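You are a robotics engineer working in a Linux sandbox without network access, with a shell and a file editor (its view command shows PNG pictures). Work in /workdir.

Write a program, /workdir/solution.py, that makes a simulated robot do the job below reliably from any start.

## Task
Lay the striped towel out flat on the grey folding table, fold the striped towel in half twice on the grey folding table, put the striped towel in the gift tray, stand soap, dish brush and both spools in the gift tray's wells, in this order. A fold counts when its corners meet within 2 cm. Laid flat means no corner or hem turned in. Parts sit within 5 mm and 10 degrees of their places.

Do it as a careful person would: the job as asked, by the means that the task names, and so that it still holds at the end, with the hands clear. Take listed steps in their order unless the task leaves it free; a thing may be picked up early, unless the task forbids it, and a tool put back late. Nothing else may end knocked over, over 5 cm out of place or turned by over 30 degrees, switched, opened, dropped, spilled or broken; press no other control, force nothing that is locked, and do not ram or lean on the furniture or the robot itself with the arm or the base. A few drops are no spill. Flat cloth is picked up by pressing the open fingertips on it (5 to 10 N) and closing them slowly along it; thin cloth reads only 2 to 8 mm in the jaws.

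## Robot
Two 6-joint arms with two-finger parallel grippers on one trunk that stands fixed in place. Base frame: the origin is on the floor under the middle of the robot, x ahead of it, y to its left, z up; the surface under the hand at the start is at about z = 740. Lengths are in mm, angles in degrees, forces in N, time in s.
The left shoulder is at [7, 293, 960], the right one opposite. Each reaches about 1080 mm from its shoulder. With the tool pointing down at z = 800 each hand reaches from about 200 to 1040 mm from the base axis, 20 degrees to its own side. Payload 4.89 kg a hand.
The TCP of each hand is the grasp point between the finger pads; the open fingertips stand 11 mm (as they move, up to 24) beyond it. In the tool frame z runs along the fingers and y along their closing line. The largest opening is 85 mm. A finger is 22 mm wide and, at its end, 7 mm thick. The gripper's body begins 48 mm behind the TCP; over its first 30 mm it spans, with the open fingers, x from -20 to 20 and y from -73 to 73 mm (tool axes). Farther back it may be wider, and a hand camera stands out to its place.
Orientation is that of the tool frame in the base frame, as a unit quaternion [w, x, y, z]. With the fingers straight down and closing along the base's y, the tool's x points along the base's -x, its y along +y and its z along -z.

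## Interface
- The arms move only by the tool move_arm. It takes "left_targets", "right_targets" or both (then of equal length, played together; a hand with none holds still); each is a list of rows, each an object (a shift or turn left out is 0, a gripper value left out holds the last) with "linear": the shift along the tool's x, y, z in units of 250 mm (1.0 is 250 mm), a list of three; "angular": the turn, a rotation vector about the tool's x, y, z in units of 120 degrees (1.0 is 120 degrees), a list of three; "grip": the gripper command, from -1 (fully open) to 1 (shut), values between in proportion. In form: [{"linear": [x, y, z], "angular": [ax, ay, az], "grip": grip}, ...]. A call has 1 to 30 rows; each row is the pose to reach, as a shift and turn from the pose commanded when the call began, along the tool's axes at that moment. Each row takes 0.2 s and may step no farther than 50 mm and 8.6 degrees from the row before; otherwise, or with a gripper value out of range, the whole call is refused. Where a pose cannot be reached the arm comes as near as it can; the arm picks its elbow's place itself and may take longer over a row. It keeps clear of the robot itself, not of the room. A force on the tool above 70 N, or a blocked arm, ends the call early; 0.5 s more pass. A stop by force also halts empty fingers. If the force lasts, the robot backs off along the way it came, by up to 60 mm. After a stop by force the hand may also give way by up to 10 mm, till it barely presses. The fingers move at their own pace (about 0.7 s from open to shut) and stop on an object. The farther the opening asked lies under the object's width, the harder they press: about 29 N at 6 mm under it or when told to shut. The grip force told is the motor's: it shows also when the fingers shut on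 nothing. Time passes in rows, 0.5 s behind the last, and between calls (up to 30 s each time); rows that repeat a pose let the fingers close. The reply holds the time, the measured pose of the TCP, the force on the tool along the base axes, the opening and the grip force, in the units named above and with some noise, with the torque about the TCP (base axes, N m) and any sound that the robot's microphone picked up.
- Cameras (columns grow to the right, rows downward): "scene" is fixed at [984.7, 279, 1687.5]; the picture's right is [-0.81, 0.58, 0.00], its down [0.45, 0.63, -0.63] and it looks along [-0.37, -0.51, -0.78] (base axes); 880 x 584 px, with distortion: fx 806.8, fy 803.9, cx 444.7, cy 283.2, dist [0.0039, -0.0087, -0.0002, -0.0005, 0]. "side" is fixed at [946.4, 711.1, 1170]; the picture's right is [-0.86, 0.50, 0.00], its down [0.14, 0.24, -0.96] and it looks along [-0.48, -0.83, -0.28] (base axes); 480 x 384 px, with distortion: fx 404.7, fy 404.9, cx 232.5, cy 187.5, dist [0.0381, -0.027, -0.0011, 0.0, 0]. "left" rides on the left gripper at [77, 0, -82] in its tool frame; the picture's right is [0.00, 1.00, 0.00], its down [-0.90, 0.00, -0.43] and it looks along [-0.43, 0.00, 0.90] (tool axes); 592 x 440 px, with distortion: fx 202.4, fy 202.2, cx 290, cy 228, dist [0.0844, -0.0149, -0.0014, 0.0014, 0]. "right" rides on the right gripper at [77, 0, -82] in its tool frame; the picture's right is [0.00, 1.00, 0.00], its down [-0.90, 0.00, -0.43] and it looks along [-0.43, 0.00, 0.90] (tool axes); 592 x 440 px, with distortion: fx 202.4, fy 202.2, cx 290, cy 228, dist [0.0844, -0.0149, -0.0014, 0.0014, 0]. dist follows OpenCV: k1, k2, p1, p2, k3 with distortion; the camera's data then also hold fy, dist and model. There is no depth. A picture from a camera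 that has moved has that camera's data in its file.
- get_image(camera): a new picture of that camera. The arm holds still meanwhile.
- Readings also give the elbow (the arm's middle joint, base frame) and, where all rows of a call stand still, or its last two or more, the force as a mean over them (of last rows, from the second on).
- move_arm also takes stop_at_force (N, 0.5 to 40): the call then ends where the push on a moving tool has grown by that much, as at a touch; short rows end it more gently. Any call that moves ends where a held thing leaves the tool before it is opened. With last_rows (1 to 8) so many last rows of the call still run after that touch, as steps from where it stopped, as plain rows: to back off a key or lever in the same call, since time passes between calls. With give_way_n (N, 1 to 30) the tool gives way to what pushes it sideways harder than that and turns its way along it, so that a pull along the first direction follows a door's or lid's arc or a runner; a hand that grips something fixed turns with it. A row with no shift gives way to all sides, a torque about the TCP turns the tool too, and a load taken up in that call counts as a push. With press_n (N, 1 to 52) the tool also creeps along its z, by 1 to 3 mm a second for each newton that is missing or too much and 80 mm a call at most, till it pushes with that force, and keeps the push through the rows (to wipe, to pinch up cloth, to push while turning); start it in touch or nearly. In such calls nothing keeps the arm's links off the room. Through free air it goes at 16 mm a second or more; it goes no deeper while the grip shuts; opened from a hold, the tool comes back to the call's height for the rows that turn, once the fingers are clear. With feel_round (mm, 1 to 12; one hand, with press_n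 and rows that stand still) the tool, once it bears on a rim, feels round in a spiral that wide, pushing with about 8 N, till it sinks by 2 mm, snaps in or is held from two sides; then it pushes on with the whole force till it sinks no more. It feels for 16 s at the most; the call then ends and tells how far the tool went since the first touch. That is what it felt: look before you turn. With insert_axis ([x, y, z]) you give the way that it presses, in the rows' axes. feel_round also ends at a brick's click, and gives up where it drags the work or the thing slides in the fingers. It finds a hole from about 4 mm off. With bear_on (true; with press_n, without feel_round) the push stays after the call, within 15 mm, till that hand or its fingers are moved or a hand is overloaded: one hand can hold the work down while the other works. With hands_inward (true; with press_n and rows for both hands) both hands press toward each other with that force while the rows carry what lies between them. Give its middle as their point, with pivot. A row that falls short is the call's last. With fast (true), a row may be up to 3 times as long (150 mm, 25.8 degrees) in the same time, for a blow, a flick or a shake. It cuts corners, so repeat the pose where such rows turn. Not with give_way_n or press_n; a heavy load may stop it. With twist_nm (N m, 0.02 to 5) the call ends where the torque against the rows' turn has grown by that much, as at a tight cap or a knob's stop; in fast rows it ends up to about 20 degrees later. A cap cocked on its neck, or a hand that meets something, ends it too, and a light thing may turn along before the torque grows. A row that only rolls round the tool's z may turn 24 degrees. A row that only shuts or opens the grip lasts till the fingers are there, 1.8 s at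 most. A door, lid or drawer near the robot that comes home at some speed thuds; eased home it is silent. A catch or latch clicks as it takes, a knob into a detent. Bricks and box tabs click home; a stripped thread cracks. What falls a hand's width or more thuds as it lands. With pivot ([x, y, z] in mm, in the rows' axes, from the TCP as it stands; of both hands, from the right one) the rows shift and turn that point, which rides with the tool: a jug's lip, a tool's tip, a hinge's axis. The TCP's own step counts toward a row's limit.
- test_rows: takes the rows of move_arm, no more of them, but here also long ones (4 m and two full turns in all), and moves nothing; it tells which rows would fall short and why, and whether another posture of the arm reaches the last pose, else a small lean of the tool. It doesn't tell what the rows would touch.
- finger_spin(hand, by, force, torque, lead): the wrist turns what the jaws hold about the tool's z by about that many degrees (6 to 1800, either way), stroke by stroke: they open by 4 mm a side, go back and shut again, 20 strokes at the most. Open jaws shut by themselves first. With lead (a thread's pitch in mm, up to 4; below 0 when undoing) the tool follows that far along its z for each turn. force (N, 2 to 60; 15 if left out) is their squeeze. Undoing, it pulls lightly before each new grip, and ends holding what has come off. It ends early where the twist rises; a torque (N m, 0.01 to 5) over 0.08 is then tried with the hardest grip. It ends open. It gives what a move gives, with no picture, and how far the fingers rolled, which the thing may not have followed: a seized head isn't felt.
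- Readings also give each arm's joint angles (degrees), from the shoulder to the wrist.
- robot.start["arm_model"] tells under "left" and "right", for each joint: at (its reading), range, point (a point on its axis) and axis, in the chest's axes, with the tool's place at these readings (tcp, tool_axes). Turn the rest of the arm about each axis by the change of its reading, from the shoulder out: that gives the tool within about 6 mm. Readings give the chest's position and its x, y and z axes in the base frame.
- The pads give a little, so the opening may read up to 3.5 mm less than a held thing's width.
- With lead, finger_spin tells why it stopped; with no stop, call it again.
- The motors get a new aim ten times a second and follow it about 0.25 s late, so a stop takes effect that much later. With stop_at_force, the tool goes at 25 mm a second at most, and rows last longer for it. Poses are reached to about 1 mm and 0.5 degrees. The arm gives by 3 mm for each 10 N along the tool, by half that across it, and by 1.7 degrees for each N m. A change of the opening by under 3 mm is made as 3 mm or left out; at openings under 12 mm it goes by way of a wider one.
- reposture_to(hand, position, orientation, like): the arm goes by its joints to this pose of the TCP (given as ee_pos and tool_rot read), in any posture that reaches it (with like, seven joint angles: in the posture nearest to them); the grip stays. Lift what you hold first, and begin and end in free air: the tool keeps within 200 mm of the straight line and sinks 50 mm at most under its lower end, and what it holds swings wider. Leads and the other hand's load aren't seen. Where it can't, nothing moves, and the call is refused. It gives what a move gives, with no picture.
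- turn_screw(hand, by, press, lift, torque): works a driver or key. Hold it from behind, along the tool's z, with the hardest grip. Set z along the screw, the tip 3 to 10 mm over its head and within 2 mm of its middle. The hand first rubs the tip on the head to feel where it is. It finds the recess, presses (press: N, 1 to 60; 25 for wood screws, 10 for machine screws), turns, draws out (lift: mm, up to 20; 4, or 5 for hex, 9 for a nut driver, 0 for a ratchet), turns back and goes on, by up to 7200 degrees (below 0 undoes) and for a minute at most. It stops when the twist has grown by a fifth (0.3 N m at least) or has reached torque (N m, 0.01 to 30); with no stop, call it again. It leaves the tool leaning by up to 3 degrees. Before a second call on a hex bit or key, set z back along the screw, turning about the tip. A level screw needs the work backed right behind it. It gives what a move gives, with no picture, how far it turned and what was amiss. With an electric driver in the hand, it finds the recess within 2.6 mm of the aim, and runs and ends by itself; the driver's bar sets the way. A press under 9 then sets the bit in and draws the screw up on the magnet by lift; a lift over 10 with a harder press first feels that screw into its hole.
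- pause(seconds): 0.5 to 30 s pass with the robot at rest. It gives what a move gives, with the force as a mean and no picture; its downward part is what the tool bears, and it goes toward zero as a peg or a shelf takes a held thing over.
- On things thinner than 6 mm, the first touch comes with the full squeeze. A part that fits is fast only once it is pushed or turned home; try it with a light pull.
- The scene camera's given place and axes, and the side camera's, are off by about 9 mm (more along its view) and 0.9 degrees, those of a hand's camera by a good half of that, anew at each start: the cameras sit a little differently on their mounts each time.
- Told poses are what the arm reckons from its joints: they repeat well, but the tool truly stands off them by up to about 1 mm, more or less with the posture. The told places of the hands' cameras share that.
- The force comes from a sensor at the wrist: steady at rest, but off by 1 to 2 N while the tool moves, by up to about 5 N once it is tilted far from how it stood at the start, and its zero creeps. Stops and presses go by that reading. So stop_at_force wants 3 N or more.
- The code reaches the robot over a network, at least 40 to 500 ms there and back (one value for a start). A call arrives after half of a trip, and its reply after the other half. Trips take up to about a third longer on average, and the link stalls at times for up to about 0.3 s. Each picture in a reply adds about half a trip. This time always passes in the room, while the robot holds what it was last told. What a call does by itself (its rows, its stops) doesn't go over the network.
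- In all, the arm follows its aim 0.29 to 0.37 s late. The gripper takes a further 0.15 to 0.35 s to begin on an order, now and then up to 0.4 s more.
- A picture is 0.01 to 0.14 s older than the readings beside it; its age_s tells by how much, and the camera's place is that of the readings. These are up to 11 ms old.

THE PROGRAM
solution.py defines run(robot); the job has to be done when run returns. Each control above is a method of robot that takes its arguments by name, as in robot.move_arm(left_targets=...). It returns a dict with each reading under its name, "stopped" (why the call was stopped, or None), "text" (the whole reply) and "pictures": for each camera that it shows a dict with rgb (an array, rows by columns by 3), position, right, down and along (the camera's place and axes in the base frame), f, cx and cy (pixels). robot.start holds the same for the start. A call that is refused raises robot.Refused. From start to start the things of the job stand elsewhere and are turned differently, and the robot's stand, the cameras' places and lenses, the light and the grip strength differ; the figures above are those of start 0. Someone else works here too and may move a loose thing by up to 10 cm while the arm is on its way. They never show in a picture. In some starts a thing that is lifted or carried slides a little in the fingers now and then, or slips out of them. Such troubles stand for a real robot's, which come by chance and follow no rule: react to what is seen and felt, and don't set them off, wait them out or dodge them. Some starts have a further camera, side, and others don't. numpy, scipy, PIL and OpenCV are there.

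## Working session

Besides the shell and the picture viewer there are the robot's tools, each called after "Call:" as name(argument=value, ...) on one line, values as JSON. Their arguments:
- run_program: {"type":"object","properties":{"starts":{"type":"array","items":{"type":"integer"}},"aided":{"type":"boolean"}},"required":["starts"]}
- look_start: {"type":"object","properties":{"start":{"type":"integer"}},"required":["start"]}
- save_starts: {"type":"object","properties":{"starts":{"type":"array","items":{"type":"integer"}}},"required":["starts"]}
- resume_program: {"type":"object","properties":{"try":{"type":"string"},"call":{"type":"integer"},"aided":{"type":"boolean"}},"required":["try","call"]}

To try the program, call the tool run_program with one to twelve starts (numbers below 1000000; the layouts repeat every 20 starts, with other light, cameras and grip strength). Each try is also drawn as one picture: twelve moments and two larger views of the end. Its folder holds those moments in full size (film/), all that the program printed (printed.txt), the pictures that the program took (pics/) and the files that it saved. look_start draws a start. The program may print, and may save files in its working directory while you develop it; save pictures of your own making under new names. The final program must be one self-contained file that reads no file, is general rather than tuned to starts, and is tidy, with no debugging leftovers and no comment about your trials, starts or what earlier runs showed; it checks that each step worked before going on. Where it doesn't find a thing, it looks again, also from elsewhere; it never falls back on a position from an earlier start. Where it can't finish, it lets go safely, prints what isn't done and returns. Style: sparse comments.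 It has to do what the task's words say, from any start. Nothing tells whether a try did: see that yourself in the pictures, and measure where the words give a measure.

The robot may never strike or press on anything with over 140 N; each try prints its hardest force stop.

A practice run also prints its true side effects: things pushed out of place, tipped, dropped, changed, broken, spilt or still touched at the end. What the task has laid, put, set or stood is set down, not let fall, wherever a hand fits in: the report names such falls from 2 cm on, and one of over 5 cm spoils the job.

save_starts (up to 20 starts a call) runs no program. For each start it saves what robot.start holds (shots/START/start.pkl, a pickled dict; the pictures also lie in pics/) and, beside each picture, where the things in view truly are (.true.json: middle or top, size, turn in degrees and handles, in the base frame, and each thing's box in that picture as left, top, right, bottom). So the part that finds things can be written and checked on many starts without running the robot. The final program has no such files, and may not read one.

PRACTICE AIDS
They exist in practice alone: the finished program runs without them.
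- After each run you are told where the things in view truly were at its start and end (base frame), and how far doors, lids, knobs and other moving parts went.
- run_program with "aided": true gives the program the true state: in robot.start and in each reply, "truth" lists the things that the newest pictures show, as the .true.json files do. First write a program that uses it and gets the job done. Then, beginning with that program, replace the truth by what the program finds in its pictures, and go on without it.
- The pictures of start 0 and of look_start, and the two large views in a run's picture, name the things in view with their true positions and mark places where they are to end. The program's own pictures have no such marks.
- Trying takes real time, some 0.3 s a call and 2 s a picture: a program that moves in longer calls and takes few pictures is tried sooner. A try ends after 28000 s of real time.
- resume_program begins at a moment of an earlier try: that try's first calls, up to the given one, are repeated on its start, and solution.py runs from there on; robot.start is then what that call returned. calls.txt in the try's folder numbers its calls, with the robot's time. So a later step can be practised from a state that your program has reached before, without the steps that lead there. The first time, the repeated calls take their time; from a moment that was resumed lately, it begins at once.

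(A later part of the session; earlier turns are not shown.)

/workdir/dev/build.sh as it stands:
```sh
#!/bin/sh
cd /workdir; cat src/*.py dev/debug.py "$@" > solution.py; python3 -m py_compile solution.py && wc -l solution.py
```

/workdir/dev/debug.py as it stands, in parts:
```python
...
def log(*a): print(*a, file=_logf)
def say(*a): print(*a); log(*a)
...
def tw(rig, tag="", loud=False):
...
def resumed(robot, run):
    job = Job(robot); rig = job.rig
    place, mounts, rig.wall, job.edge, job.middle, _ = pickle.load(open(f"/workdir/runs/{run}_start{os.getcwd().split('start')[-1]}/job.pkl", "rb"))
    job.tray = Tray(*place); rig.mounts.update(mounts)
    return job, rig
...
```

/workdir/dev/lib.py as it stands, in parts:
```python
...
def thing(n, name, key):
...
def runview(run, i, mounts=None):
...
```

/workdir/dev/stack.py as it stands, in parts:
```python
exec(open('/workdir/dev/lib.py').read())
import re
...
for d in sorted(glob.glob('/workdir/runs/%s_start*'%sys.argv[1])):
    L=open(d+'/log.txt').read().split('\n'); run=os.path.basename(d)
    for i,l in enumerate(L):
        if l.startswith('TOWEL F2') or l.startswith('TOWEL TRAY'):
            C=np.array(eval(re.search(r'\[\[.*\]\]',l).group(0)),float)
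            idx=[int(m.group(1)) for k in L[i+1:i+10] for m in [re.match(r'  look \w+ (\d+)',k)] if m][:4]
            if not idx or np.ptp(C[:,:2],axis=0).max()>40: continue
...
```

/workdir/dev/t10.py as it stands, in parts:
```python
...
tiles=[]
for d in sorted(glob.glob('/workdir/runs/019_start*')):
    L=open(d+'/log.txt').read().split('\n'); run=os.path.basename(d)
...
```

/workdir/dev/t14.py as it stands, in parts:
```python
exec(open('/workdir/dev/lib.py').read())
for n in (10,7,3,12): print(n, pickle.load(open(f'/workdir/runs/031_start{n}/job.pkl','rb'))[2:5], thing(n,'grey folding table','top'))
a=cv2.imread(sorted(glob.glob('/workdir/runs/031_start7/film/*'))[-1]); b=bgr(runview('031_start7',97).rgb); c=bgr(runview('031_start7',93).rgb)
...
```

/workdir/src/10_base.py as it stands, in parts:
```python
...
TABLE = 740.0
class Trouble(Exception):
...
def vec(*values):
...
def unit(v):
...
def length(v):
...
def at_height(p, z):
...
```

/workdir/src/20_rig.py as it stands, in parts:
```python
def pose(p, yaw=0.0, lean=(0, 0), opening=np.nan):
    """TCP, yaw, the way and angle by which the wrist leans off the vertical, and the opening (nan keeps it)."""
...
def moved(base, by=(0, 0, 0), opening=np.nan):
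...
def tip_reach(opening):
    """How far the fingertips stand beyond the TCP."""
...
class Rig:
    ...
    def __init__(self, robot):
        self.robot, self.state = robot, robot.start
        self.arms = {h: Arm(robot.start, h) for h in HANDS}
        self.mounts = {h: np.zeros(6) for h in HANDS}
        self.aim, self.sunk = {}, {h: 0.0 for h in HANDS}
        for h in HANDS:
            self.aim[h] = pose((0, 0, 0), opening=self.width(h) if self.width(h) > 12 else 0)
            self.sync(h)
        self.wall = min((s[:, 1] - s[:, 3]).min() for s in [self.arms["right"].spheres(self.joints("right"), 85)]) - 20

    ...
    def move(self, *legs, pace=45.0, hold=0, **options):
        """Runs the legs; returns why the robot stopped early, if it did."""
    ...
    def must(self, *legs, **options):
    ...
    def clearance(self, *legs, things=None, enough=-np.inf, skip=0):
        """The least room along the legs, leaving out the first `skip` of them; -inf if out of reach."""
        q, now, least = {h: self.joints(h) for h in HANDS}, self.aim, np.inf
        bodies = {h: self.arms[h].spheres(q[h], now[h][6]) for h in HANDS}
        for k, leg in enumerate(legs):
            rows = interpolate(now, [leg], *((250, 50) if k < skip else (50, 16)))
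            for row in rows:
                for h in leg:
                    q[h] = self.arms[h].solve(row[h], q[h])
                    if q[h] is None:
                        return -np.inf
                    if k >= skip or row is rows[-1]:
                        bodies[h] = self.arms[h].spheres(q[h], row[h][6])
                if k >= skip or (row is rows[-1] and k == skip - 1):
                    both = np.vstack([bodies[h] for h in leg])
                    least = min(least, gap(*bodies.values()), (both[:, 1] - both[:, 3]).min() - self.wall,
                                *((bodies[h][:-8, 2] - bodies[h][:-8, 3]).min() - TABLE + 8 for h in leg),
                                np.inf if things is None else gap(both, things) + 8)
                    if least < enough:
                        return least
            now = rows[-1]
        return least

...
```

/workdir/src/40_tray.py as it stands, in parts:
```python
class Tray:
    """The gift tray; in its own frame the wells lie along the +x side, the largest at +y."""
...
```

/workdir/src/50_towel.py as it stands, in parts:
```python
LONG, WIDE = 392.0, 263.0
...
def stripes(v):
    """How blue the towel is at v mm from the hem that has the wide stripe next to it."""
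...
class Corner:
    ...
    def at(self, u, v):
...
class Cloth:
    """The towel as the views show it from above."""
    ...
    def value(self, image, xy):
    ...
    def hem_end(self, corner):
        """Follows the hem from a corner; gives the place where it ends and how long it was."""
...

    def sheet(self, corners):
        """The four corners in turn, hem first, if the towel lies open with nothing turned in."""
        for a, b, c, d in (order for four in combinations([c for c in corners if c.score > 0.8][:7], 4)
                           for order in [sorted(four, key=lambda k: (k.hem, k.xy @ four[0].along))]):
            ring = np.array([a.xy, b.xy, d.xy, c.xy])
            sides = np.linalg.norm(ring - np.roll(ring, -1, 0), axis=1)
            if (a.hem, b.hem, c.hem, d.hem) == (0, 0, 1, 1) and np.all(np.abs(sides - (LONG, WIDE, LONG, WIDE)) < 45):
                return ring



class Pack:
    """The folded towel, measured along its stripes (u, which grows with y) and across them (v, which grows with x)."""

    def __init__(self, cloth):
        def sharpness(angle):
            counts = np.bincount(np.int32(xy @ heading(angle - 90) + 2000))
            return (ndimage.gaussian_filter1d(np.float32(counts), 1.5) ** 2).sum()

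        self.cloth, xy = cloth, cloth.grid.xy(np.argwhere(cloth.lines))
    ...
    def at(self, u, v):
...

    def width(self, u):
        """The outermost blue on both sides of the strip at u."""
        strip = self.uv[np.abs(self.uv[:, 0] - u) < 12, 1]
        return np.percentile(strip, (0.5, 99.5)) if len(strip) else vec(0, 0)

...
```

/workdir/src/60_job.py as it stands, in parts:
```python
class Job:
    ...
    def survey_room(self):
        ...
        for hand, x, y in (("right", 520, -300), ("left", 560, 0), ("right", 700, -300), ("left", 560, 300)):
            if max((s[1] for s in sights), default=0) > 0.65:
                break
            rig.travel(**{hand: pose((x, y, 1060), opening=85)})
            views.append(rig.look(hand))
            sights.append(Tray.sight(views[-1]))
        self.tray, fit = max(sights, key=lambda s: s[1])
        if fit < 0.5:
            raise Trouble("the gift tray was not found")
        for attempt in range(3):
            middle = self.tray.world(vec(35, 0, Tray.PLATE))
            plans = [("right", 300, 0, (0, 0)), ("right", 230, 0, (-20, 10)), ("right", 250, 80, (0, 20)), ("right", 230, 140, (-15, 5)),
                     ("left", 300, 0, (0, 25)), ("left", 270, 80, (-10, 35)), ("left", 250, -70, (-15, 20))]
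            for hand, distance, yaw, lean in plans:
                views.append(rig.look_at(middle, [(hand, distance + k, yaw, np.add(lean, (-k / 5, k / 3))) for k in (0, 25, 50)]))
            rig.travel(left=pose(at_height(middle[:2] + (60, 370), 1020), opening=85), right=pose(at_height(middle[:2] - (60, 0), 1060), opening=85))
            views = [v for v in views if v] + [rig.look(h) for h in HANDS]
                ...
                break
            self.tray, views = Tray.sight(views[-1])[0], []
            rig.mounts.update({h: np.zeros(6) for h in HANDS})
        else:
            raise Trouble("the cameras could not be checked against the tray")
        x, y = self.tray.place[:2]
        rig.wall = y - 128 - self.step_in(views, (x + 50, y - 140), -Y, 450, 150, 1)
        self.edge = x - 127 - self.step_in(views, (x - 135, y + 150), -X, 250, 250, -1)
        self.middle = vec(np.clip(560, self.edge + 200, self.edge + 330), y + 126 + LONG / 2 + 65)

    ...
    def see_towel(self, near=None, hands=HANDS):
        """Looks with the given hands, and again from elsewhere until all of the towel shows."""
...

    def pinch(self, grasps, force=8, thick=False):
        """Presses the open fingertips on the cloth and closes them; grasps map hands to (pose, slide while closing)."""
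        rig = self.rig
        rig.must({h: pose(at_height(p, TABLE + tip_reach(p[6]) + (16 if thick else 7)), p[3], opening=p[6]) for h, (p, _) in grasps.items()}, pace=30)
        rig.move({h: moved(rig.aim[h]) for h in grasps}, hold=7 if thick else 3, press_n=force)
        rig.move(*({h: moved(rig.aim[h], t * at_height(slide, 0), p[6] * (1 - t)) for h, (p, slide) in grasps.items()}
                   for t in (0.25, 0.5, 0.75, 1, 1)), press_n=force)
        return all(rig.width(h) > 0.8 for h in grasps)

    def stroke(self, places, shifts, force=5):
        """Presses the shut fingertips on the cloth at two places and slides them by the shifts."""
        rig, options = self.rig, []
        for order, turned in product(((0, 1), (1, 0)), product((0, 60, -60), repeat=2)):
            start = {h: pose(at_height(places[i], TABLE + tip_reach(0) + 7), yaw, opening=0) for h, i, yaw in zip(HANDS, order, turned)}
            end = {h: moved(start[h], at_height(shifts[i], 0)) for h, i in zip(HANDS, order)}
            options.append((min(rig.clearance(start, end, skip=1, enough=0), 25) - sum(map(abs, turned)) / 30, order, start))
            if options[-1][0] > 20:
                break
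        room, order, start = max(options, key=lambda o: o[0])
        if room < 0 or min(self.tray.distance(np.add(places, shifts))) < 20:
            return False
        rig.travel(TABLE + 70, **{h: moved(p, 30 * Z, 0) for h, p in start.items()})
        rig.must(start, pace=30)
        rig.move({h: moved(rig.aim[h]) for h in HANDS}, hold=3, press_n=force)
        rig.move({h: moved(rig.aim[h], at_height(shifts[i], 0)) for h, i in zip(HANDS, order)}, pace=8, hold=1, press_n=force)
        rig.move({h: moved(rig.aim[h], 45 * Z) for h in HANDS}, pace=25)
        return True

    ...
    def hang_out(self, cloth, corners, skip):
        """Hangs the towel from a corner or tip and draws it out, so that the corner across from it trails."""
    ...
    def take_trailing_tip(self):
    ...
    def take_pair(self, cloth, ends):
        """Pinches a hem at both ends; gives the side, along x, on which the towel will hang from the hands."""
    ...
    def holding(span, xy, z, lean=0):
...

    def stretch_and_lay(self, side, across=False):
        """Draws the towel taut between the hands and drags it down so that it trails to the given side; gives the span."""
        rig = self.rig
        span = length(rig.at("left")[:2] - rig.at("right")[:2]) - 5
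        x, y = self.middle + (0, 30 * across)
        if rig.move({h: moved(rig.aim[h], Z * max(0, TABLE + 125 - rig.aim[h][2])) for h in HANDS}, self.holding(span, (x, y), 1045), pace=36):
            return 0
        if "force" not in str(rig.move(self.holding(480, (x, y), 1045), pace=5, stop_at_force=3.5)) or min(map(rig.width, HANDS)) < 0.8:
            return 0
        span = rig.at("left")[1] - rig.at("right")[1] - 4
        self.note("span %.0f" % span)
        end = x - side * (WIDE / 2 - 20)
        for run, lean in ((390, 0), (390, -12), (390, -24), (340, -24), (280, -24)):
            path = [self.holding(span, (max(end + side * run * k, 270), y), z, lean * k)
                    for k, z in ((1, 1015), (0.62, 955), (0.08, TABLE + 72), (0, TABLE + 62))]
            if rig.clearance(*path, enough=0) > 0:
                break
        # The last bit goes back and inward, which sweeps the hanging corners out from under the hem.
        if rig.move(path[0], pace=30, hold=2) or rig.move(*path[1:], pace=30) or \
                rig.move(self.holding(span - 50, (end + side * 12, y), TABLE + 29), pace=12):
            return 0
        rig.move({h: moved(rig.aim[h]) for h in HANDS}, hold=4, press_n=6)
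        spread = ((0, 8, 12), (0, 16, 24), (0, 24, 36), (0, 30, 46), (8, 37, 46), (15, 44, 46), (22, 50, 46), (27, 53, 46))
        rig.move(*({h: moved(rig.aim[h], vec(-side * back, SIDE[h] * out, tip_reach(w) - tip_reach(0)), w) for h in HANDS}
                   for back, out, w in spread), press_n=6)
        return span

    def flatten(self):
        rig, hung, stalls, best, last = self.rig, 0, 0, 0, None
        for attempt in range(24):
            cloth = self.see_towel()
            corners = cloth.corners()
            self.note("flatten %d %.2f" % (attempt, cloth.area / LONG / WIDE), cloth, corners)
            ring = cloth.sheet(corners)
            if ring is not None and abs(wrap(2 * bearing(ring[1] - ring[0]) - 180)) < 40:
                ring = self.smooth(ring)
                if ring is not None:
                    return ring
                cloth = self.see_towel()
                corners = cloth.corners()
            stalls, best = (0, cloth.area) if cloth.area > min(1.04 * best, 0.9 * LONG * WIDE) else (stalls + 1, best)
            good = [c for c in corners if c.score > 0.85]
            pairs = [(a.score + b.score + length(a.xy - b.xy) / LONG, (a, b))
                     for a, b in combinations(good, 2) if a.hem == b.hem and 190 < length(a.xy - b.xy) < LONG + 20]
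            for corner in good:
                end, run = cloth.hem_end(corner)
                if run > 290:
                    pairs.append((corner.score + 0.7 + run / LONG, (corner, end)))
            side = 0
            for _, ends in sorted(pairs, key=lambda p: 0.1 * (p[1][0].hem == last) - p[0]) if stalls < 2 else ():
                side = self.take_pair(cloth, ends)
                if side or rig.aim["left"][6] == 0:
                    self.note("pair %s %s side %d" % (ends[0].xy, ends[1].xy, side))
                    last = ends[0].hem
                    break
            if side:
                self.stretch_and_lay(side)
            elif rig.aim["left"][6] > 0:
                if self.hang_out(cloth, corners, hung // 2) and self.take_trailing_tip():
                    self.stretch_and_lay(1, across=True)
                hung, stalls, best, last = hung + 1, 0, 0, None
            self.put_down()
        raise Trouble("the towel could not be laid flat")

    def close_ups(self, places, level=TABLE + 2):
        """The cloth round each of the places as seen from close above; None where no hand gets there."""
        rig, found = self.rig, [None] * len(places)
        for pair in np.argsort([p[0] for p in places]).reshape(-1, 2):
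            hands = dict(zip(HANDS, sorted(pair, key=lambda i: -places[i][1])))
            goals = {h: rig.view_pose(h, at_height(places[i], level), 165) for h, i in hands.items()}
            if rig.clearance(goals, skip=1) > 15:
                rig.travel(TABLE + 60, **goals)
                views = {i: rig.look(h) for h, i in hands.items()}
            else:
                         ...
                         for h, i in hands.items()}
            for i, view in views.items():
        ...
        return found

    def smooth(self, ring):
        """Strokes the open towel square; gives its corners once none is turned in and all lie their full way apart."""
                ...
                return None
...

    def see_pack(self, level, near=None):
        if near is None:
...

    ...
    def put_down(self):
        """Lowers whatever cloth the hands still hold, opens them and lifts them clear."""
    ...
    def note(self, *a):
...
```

```bash
cd /workdir && python3 - <<'E'
s=open('src/50_towel.py').read()
a=s.index("    def sheet(self"); b=s.index("class Pack:")
s=s[:a]+'''    def sheet(self):
        """Where the four corners belong, a hem's pair first, if the towel lies nearly open with its stripes along y."""
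        if self.area < 0.78 * LONG * WIDE:
            return None
        pack = Pack(self)
        u = (pack.low[0] + pack.high[0]) / 2
        hems, fits = np.transpose([pack.hem(u + k, WIDE - 8, 55) for k in (-90, 0, 90)])
        if abs(pack.high[0] - pack.low[0] - LONG) < 45 and abs(pack.along[0]) < 0.35 and fits.min() > 0.62 and np.ptp(hems) < 20:
            return pack.at(u + LONG / 2 * vec(-1, 1, 1, -1), hems.mean() - WIDE * vec(0, 0, 1, 1))


'''+s[b:]
a=s.index("    def width(self, u)")
s=s[:a]+'''    def extent(self, axis, at, half=12):
        """The outermost blue along an axis, in the strip at a place on the other axis."""
        strip = self.uv[np.abs(self.uv[:, 1 - axis] - at) < half, axis]
        return np.percentile(strip, (0.5, 99.5)) if len(strip) else vec(0, 0)

    def hem(self, u, reach, beyond=5):
        """Where the top layer's far hem lies in the strip at u, told by its stripes up to `reach` from it, and how well they fit."""
        v = np.arange(self.high[1] - reach - 40, self.high[1] + beyond, 0.5)
        profile = self.cloth.value(self.cloth.blue, self.at(u + np.arange(-12, 13, 2.0)[:, None] + 0 * v, v)).mean(0)
        fits = []
        for hem, flip in product(self.high[1] + np.arange(-40, beyond, 0.5), (0, 1)):
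            inside = (hem - v > 2) & (hem - v < reach)
            wanted, seen = stripes(np.abs(flip * WIDE - (hem - v[inside]))), profile[inside]
            fits.append((unit(seen - seen.mean()) @ unit(wanted - wanted.mean()), hem))
        return max(fits)[::-1]


'''
open('src/50_towel.py','w').write(s)

s=open('src/20_rig.py').read()
s=s.replace("        self.wall = min(","        self.back = np.inf\n        self.wall = min(")
s=s.replace("(both[:, 1] - both[:, 3]).min() - self.wall,","(both[:, 1] - both[:, 3]).min() - self.wall, self.back - (both[:, 0] + both[:, 3]).max(),")
open('src/20_rig.py','w').write(s)

s=open('src/60_job.py').read()
s=s.replace("        self.middle = vec(np.clip(560","        rig.back = self.edge + 690\n        self.middle = vec(np.clip(560")
a=s.index("    def pinch("); b=s.index("    def stroke(")
s=s[:a]+'''    def pinch(self, grasps, force=8, thick=False, to=0):
        """Presses the open fingertips on the cloth and closes them; grasps map hands to (pose, slide while closing)."""
        rig = self.rig
        rig.must({h: pose(at_height(p, TABLE + tip_reach(p[6]) + (16 if thick else 7)), p[3], opening=p[6]) for h, (p, _) in grasps.items()}, pace=30)
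        rig.move({h: moved(rig.aim[h]) for h in grasps}, hold=7 if thick else 3, press_n=force)
        rig.move(*({h: moved(rig.aim[h], at_height(np.multiply(t, slide), (tip_reach(w) - tip_reach(p[6])) / 2), w)
                    for h, (p, slide) in grasps.items() for w in [p[6] + t * (to - p[6])]} for t in (0.25, 0.5, 0.75, 1, 1)), press_n=force)
        return all(rig.width(h) > 0.8 for h in grasps)

'''+s[b:]
a=s.index("    def flatten("); b=s.index("    def close_ups(")
s=s[:a]+'''    def flatten(self):
        rig, hung, stalls, best, last = self.rig, 0, 0, 0, None
        for attempt in range(24):
            cloth, under = self.see_towel(), False
            ring = cloth.sheet()
            self.note("flatten %d %.2f" % (attempt, cloth.area / LONG / WIDE), cloth, cloth.corners())
            if ring is not None:
                ring, under = self.smooth(ring)
                if ring is not None:
                    return ring
                cloth = self.see_towel()
            corners = cloth.corners()
            stalls, best = (0, cloth.area) if cloth.area > 1.04 * best else (stalls + 1, best)
            good = [c for c in corners if c.score > 0.85]
            pairs = [(a.score + b.score + length(a.xy - b.xy) / LONG, (a, b))
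                     for a, b in combinations(good, 2) if a.hem == b.hem and 190 < length(a.xy - b.xy) < LONG + 20]
            for corner in good:
                end, run = cloth.hem_end(corner)
                if run > 290:
                    pairs.append((corner.score + 0.7 + run / LONG, (corner, end)))
            side = 0
            for _, ends in sorted(pairs, key=lambda p: 0.1 * (p[1][0].hem == last) - p[0]) if stalls < 2 + 2 * (best > 0.9 * LONG * WIDE) else ():
                side = self.take_pair(cloth, ends)
                if side or rig.aim["left"][6] == 0:
                    self.note("pair %s %s side %d under %d" % (ends[0].xy, ends[1].xy, side, under))
                    last = ends[0].hem
                    break
            if side:
                self.stretch_and_lay(-side if under else side, over=under)
            elif rig.aim["left"][6] > 0:
                if self.hang_out(cloth, corners, hung // 2) and self.take_trailing_tip():
                    self.stretch_and_lay(1, across=True)
                hung, stalls, best, last = hung + 1, 0, 0, None
            self.put_down()
        raise Trouble("the towel could not be laid flat")

'''+s[b:]
a=s.index("    def smooth("); b=s.index("    def see_pack(")
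s=s[:a]+'''    def smooth(self, sheet):
        """Strokes the open towel flat and square; gives its corners or None, and whether a corner is caught under it."""
        full, tries = np.linalg.norm(sheet[:, None] - sheet, axis=2), np.zeros(4)
        ring = sheet
        for attempt in range(12):
            cloths = self.close_ups(ring)
            seen = [cloth and next((c for c in cloth.corners() if c.score > 0.8 and length(c.xy - p) < 45 and c.inward @ (sheet.mean(0) - p) > 60), None)
                    for cloth, p in zip(cloths, sheet)]
            whole = [i for i, c in enumerate(seen) if c and c.whole]
            if None in cloths or not whole:
                break
            sheet = sheet + np.median([seen[i].xy - sheet[i] for i in whole], axis=0)
            ring = np.array([c.xy if i in whole else p for i, (c, p) in enumerate(zip(seen, sheet))])
            short = full - np.linalg.norm(ring[:, None] - ring, axis=2)
            self.note("smooth %s whole %s" % (short[np.triu_indices(4, 1)].round(), whole))
            inner = ring + 12 * np.array([unit(sheet.mean(0) - p) for p in ring])
            if len(whole) < 4:
                i = min(set(range(4)) - set(whole), key=lambda i: tries[i])
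                if tries[i] == 2 or not len(cloths[i].points):
                    return None, True
                tries[i] += 1
                cut = min(cloths[i].points - ring[i], key=length)
                way = unit(cut + (inner[i] - ring[i]) / 2)
                pin = max(set(range(4)) - {i}, key=lambda k: unit(ring[k] - ring[i]) @ way)
                flap = (2 * length(cut) + 8) * way
                self.note("flap %d %s" % (i, flap))
                done = self.stroke([ring[i] + flap, 3 * inner[pin] - 2 * ring[pin]], [-flap - 4 * way, 3 * way])
            elif short.max() > 2.5 + 0.5 * attempt:
                pair = np.unravel_index(short.argmax(), short.shape)
                apart = (short.max() / 2 + 6) * unit(ring[pair[0]] - ring[pair[1]])
                done = self.stroke(inner[list(pair)], [apart, -apart])
            else:
                pack = Pack(self.see_towel())
                widths = [np.ptp(pack.extent(1, u)) - WIDE for u in np.linspace(pack.low[0] + 25, pack.high[0] - 25, 9)]
                lengths = [np.ptp(pack.extent(0, v, 32)) - LONG for v in np.linspace(pack.low[1] + 45, pack.high[1] - 45, 4)]
                self.note("edges %s %s" % (np.round(widths), np.round(lengths)))
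                return ring if min(widths + lengths) > -10 else None, False
            if not done:
                break
        return None, False

'''+s[b:]
s=s.replace("def stretch_and_lay(self, side, across=False):","def stretch_and_lay(self, side, across=False, over=False):")
s=s.replace('''        # The last bit goes back and inward, which sweeps the hanging corners out from under the hem.
        if rig.move(path[0], pace=30, hold=2) or rig.move(*path[1:], pace=30) or \\
                rig.move(self.holding(span - 50, (end + side * 12, y), TABLE + 29), pace=12):
            return 0
''','''        if rig.move(path[0], pace=30, hold=2) or rig.move(*path[1:], pace=30):
            return 0
        if over:
            rig.move(self.holding(span - 20, (end - side * 25, y), TABLE + 40), pace=12)
            return span
        # The last bit goes back and inward, which sweeps the hanging corners out from under the hem.
        if rig.move(self.holding(span - 50, (end + side * 12, y), TABLE + 29), pace=12):
            return 0
''')
open('src/60_job.py','w').write(s)
s=open('dev/debug.py').read()
s=s.replace("job.tray = Tray(*place);","job.tray = Tray(*place); rig.back = job.edge + 690;")
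open('dev/debug.py','w').write(s)
E
cat > dev/t15.py <<'E'
exec(open('/workdir/dev/lib.py').read())
import re
out=[]
for d in sorted(glob.glob('/workdir/runs/019_start*'))+sorted(glob.glob('/workdir/runs/031_start[478]')):
    L=open(d+'/log.txt').read().split('\n'); run=os.path.basename(d); n=0
    for i,l in enumerate(L):
        m=re.search(r'flatten (\d+) ([\d.]+)',l)
        if m and float(m.group(2))>0.75 and n<4:
            n+=1
            idx=[int(k.group(1)) for q in L[i-2:i] for k in [re.match(r'  look \w+ (\d+)',q)] if k]
            V=[runview(run,j) for j in idx]; C=np.array(eval(re.search(r'\[\[.*\]\]',l).group(0)))[:,:2]
            c=Cloth(V,C.mean(0),vec(300,330),lambda p:(p[...,1]<thing(int(run.split('start')[1]),'gift tray','centre')[0][1]+100)|(p[...,0]<thing(int(run.split('start')[1]),'grey folding table','top')[0][0]-360)); r=c.sheet()
            out.append('%s:%s %s'%(run[9:],m.group(2),None if r is None else np.linalg.norm(r[:,None]-C,axis=2).min(1).round().astype(int)))
print(re.sub(' +',' ',' | '.join(out)))
E
python3 dev/t15.py
cat > dev/e12.py <<'E'
def run(robot):
    job, rig = resumed(robot, "031")
    rig.move({"left": moved(rig.aim["left"])})
    st = job.stretch_and_lay; n = [0]
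    def counted(*a, **k):
        n[0] += 1
        if n[0] > 2: raise Trouble("enough")
        return st(*a, **k)
    job.stretch_and_lay = counted
    try: job.flatten(); tw(rig, "FLAT %.0f" % rig.state["clock"], True)
    except Trouble as e: say(e)
E
sh dev/build.sh dev/e12.py
```

```text
0:0.98 [22 4 9 4] | 1:0.95 None | 1:0.97 [3 9 6 3] | 1:0.96 None | 1:0.95 [ 5 9 18 7] | 12:0.98 None | 12:1.00 None | 13:0.82 None | 13:0.93 [13 21 21 0] | 13:0.92 None | 13:0.93 [13 8 25 4] | 16:0.97 None | 16:1.00 [3 9 4 4] | 18:0.88 [21 46 49 14] | 18:0.98 [ 2 19 6 3] | 18:1.01 [6 5 3 2] | 19:0.96 None | 19:0.95 [ 9 4 17 5] | 19:0.98 [ 4 4 14 5] | 2:0.99 None | 2:1.01 [4 3 3 6] | 3:0.95 None | 3:0.98 [ 5 11 9 4] | 3:0.98 [23 8 4 6] | 3:1.01 [4 9 3 5] | 5:0.99 [4 3 6 6] | 7:0.88 None | 7:0.98 [ 1 5 34 0] | 7:0.95 [ 6 21 13 4] | 7:0.88 None | 9:0.97 None | 9:1.00 [4 6 3 4] | 4:0.99 [ 6 64 2 15] | 4:1.01 [ 5 56 3 4] | 4:1.01 [ 5 52 3 5] | 4:1.01 [ 4 51 3 4] | 7:0.97 [ 4 34 14 1] | 7:0.99 [ 4 22 7 7] | 7:1.01 [ 4 12 3 1] | 7:0.98 None | 8:0.76 None | 8:0.77 None | 8:0.97 None
1114 solution.py
```

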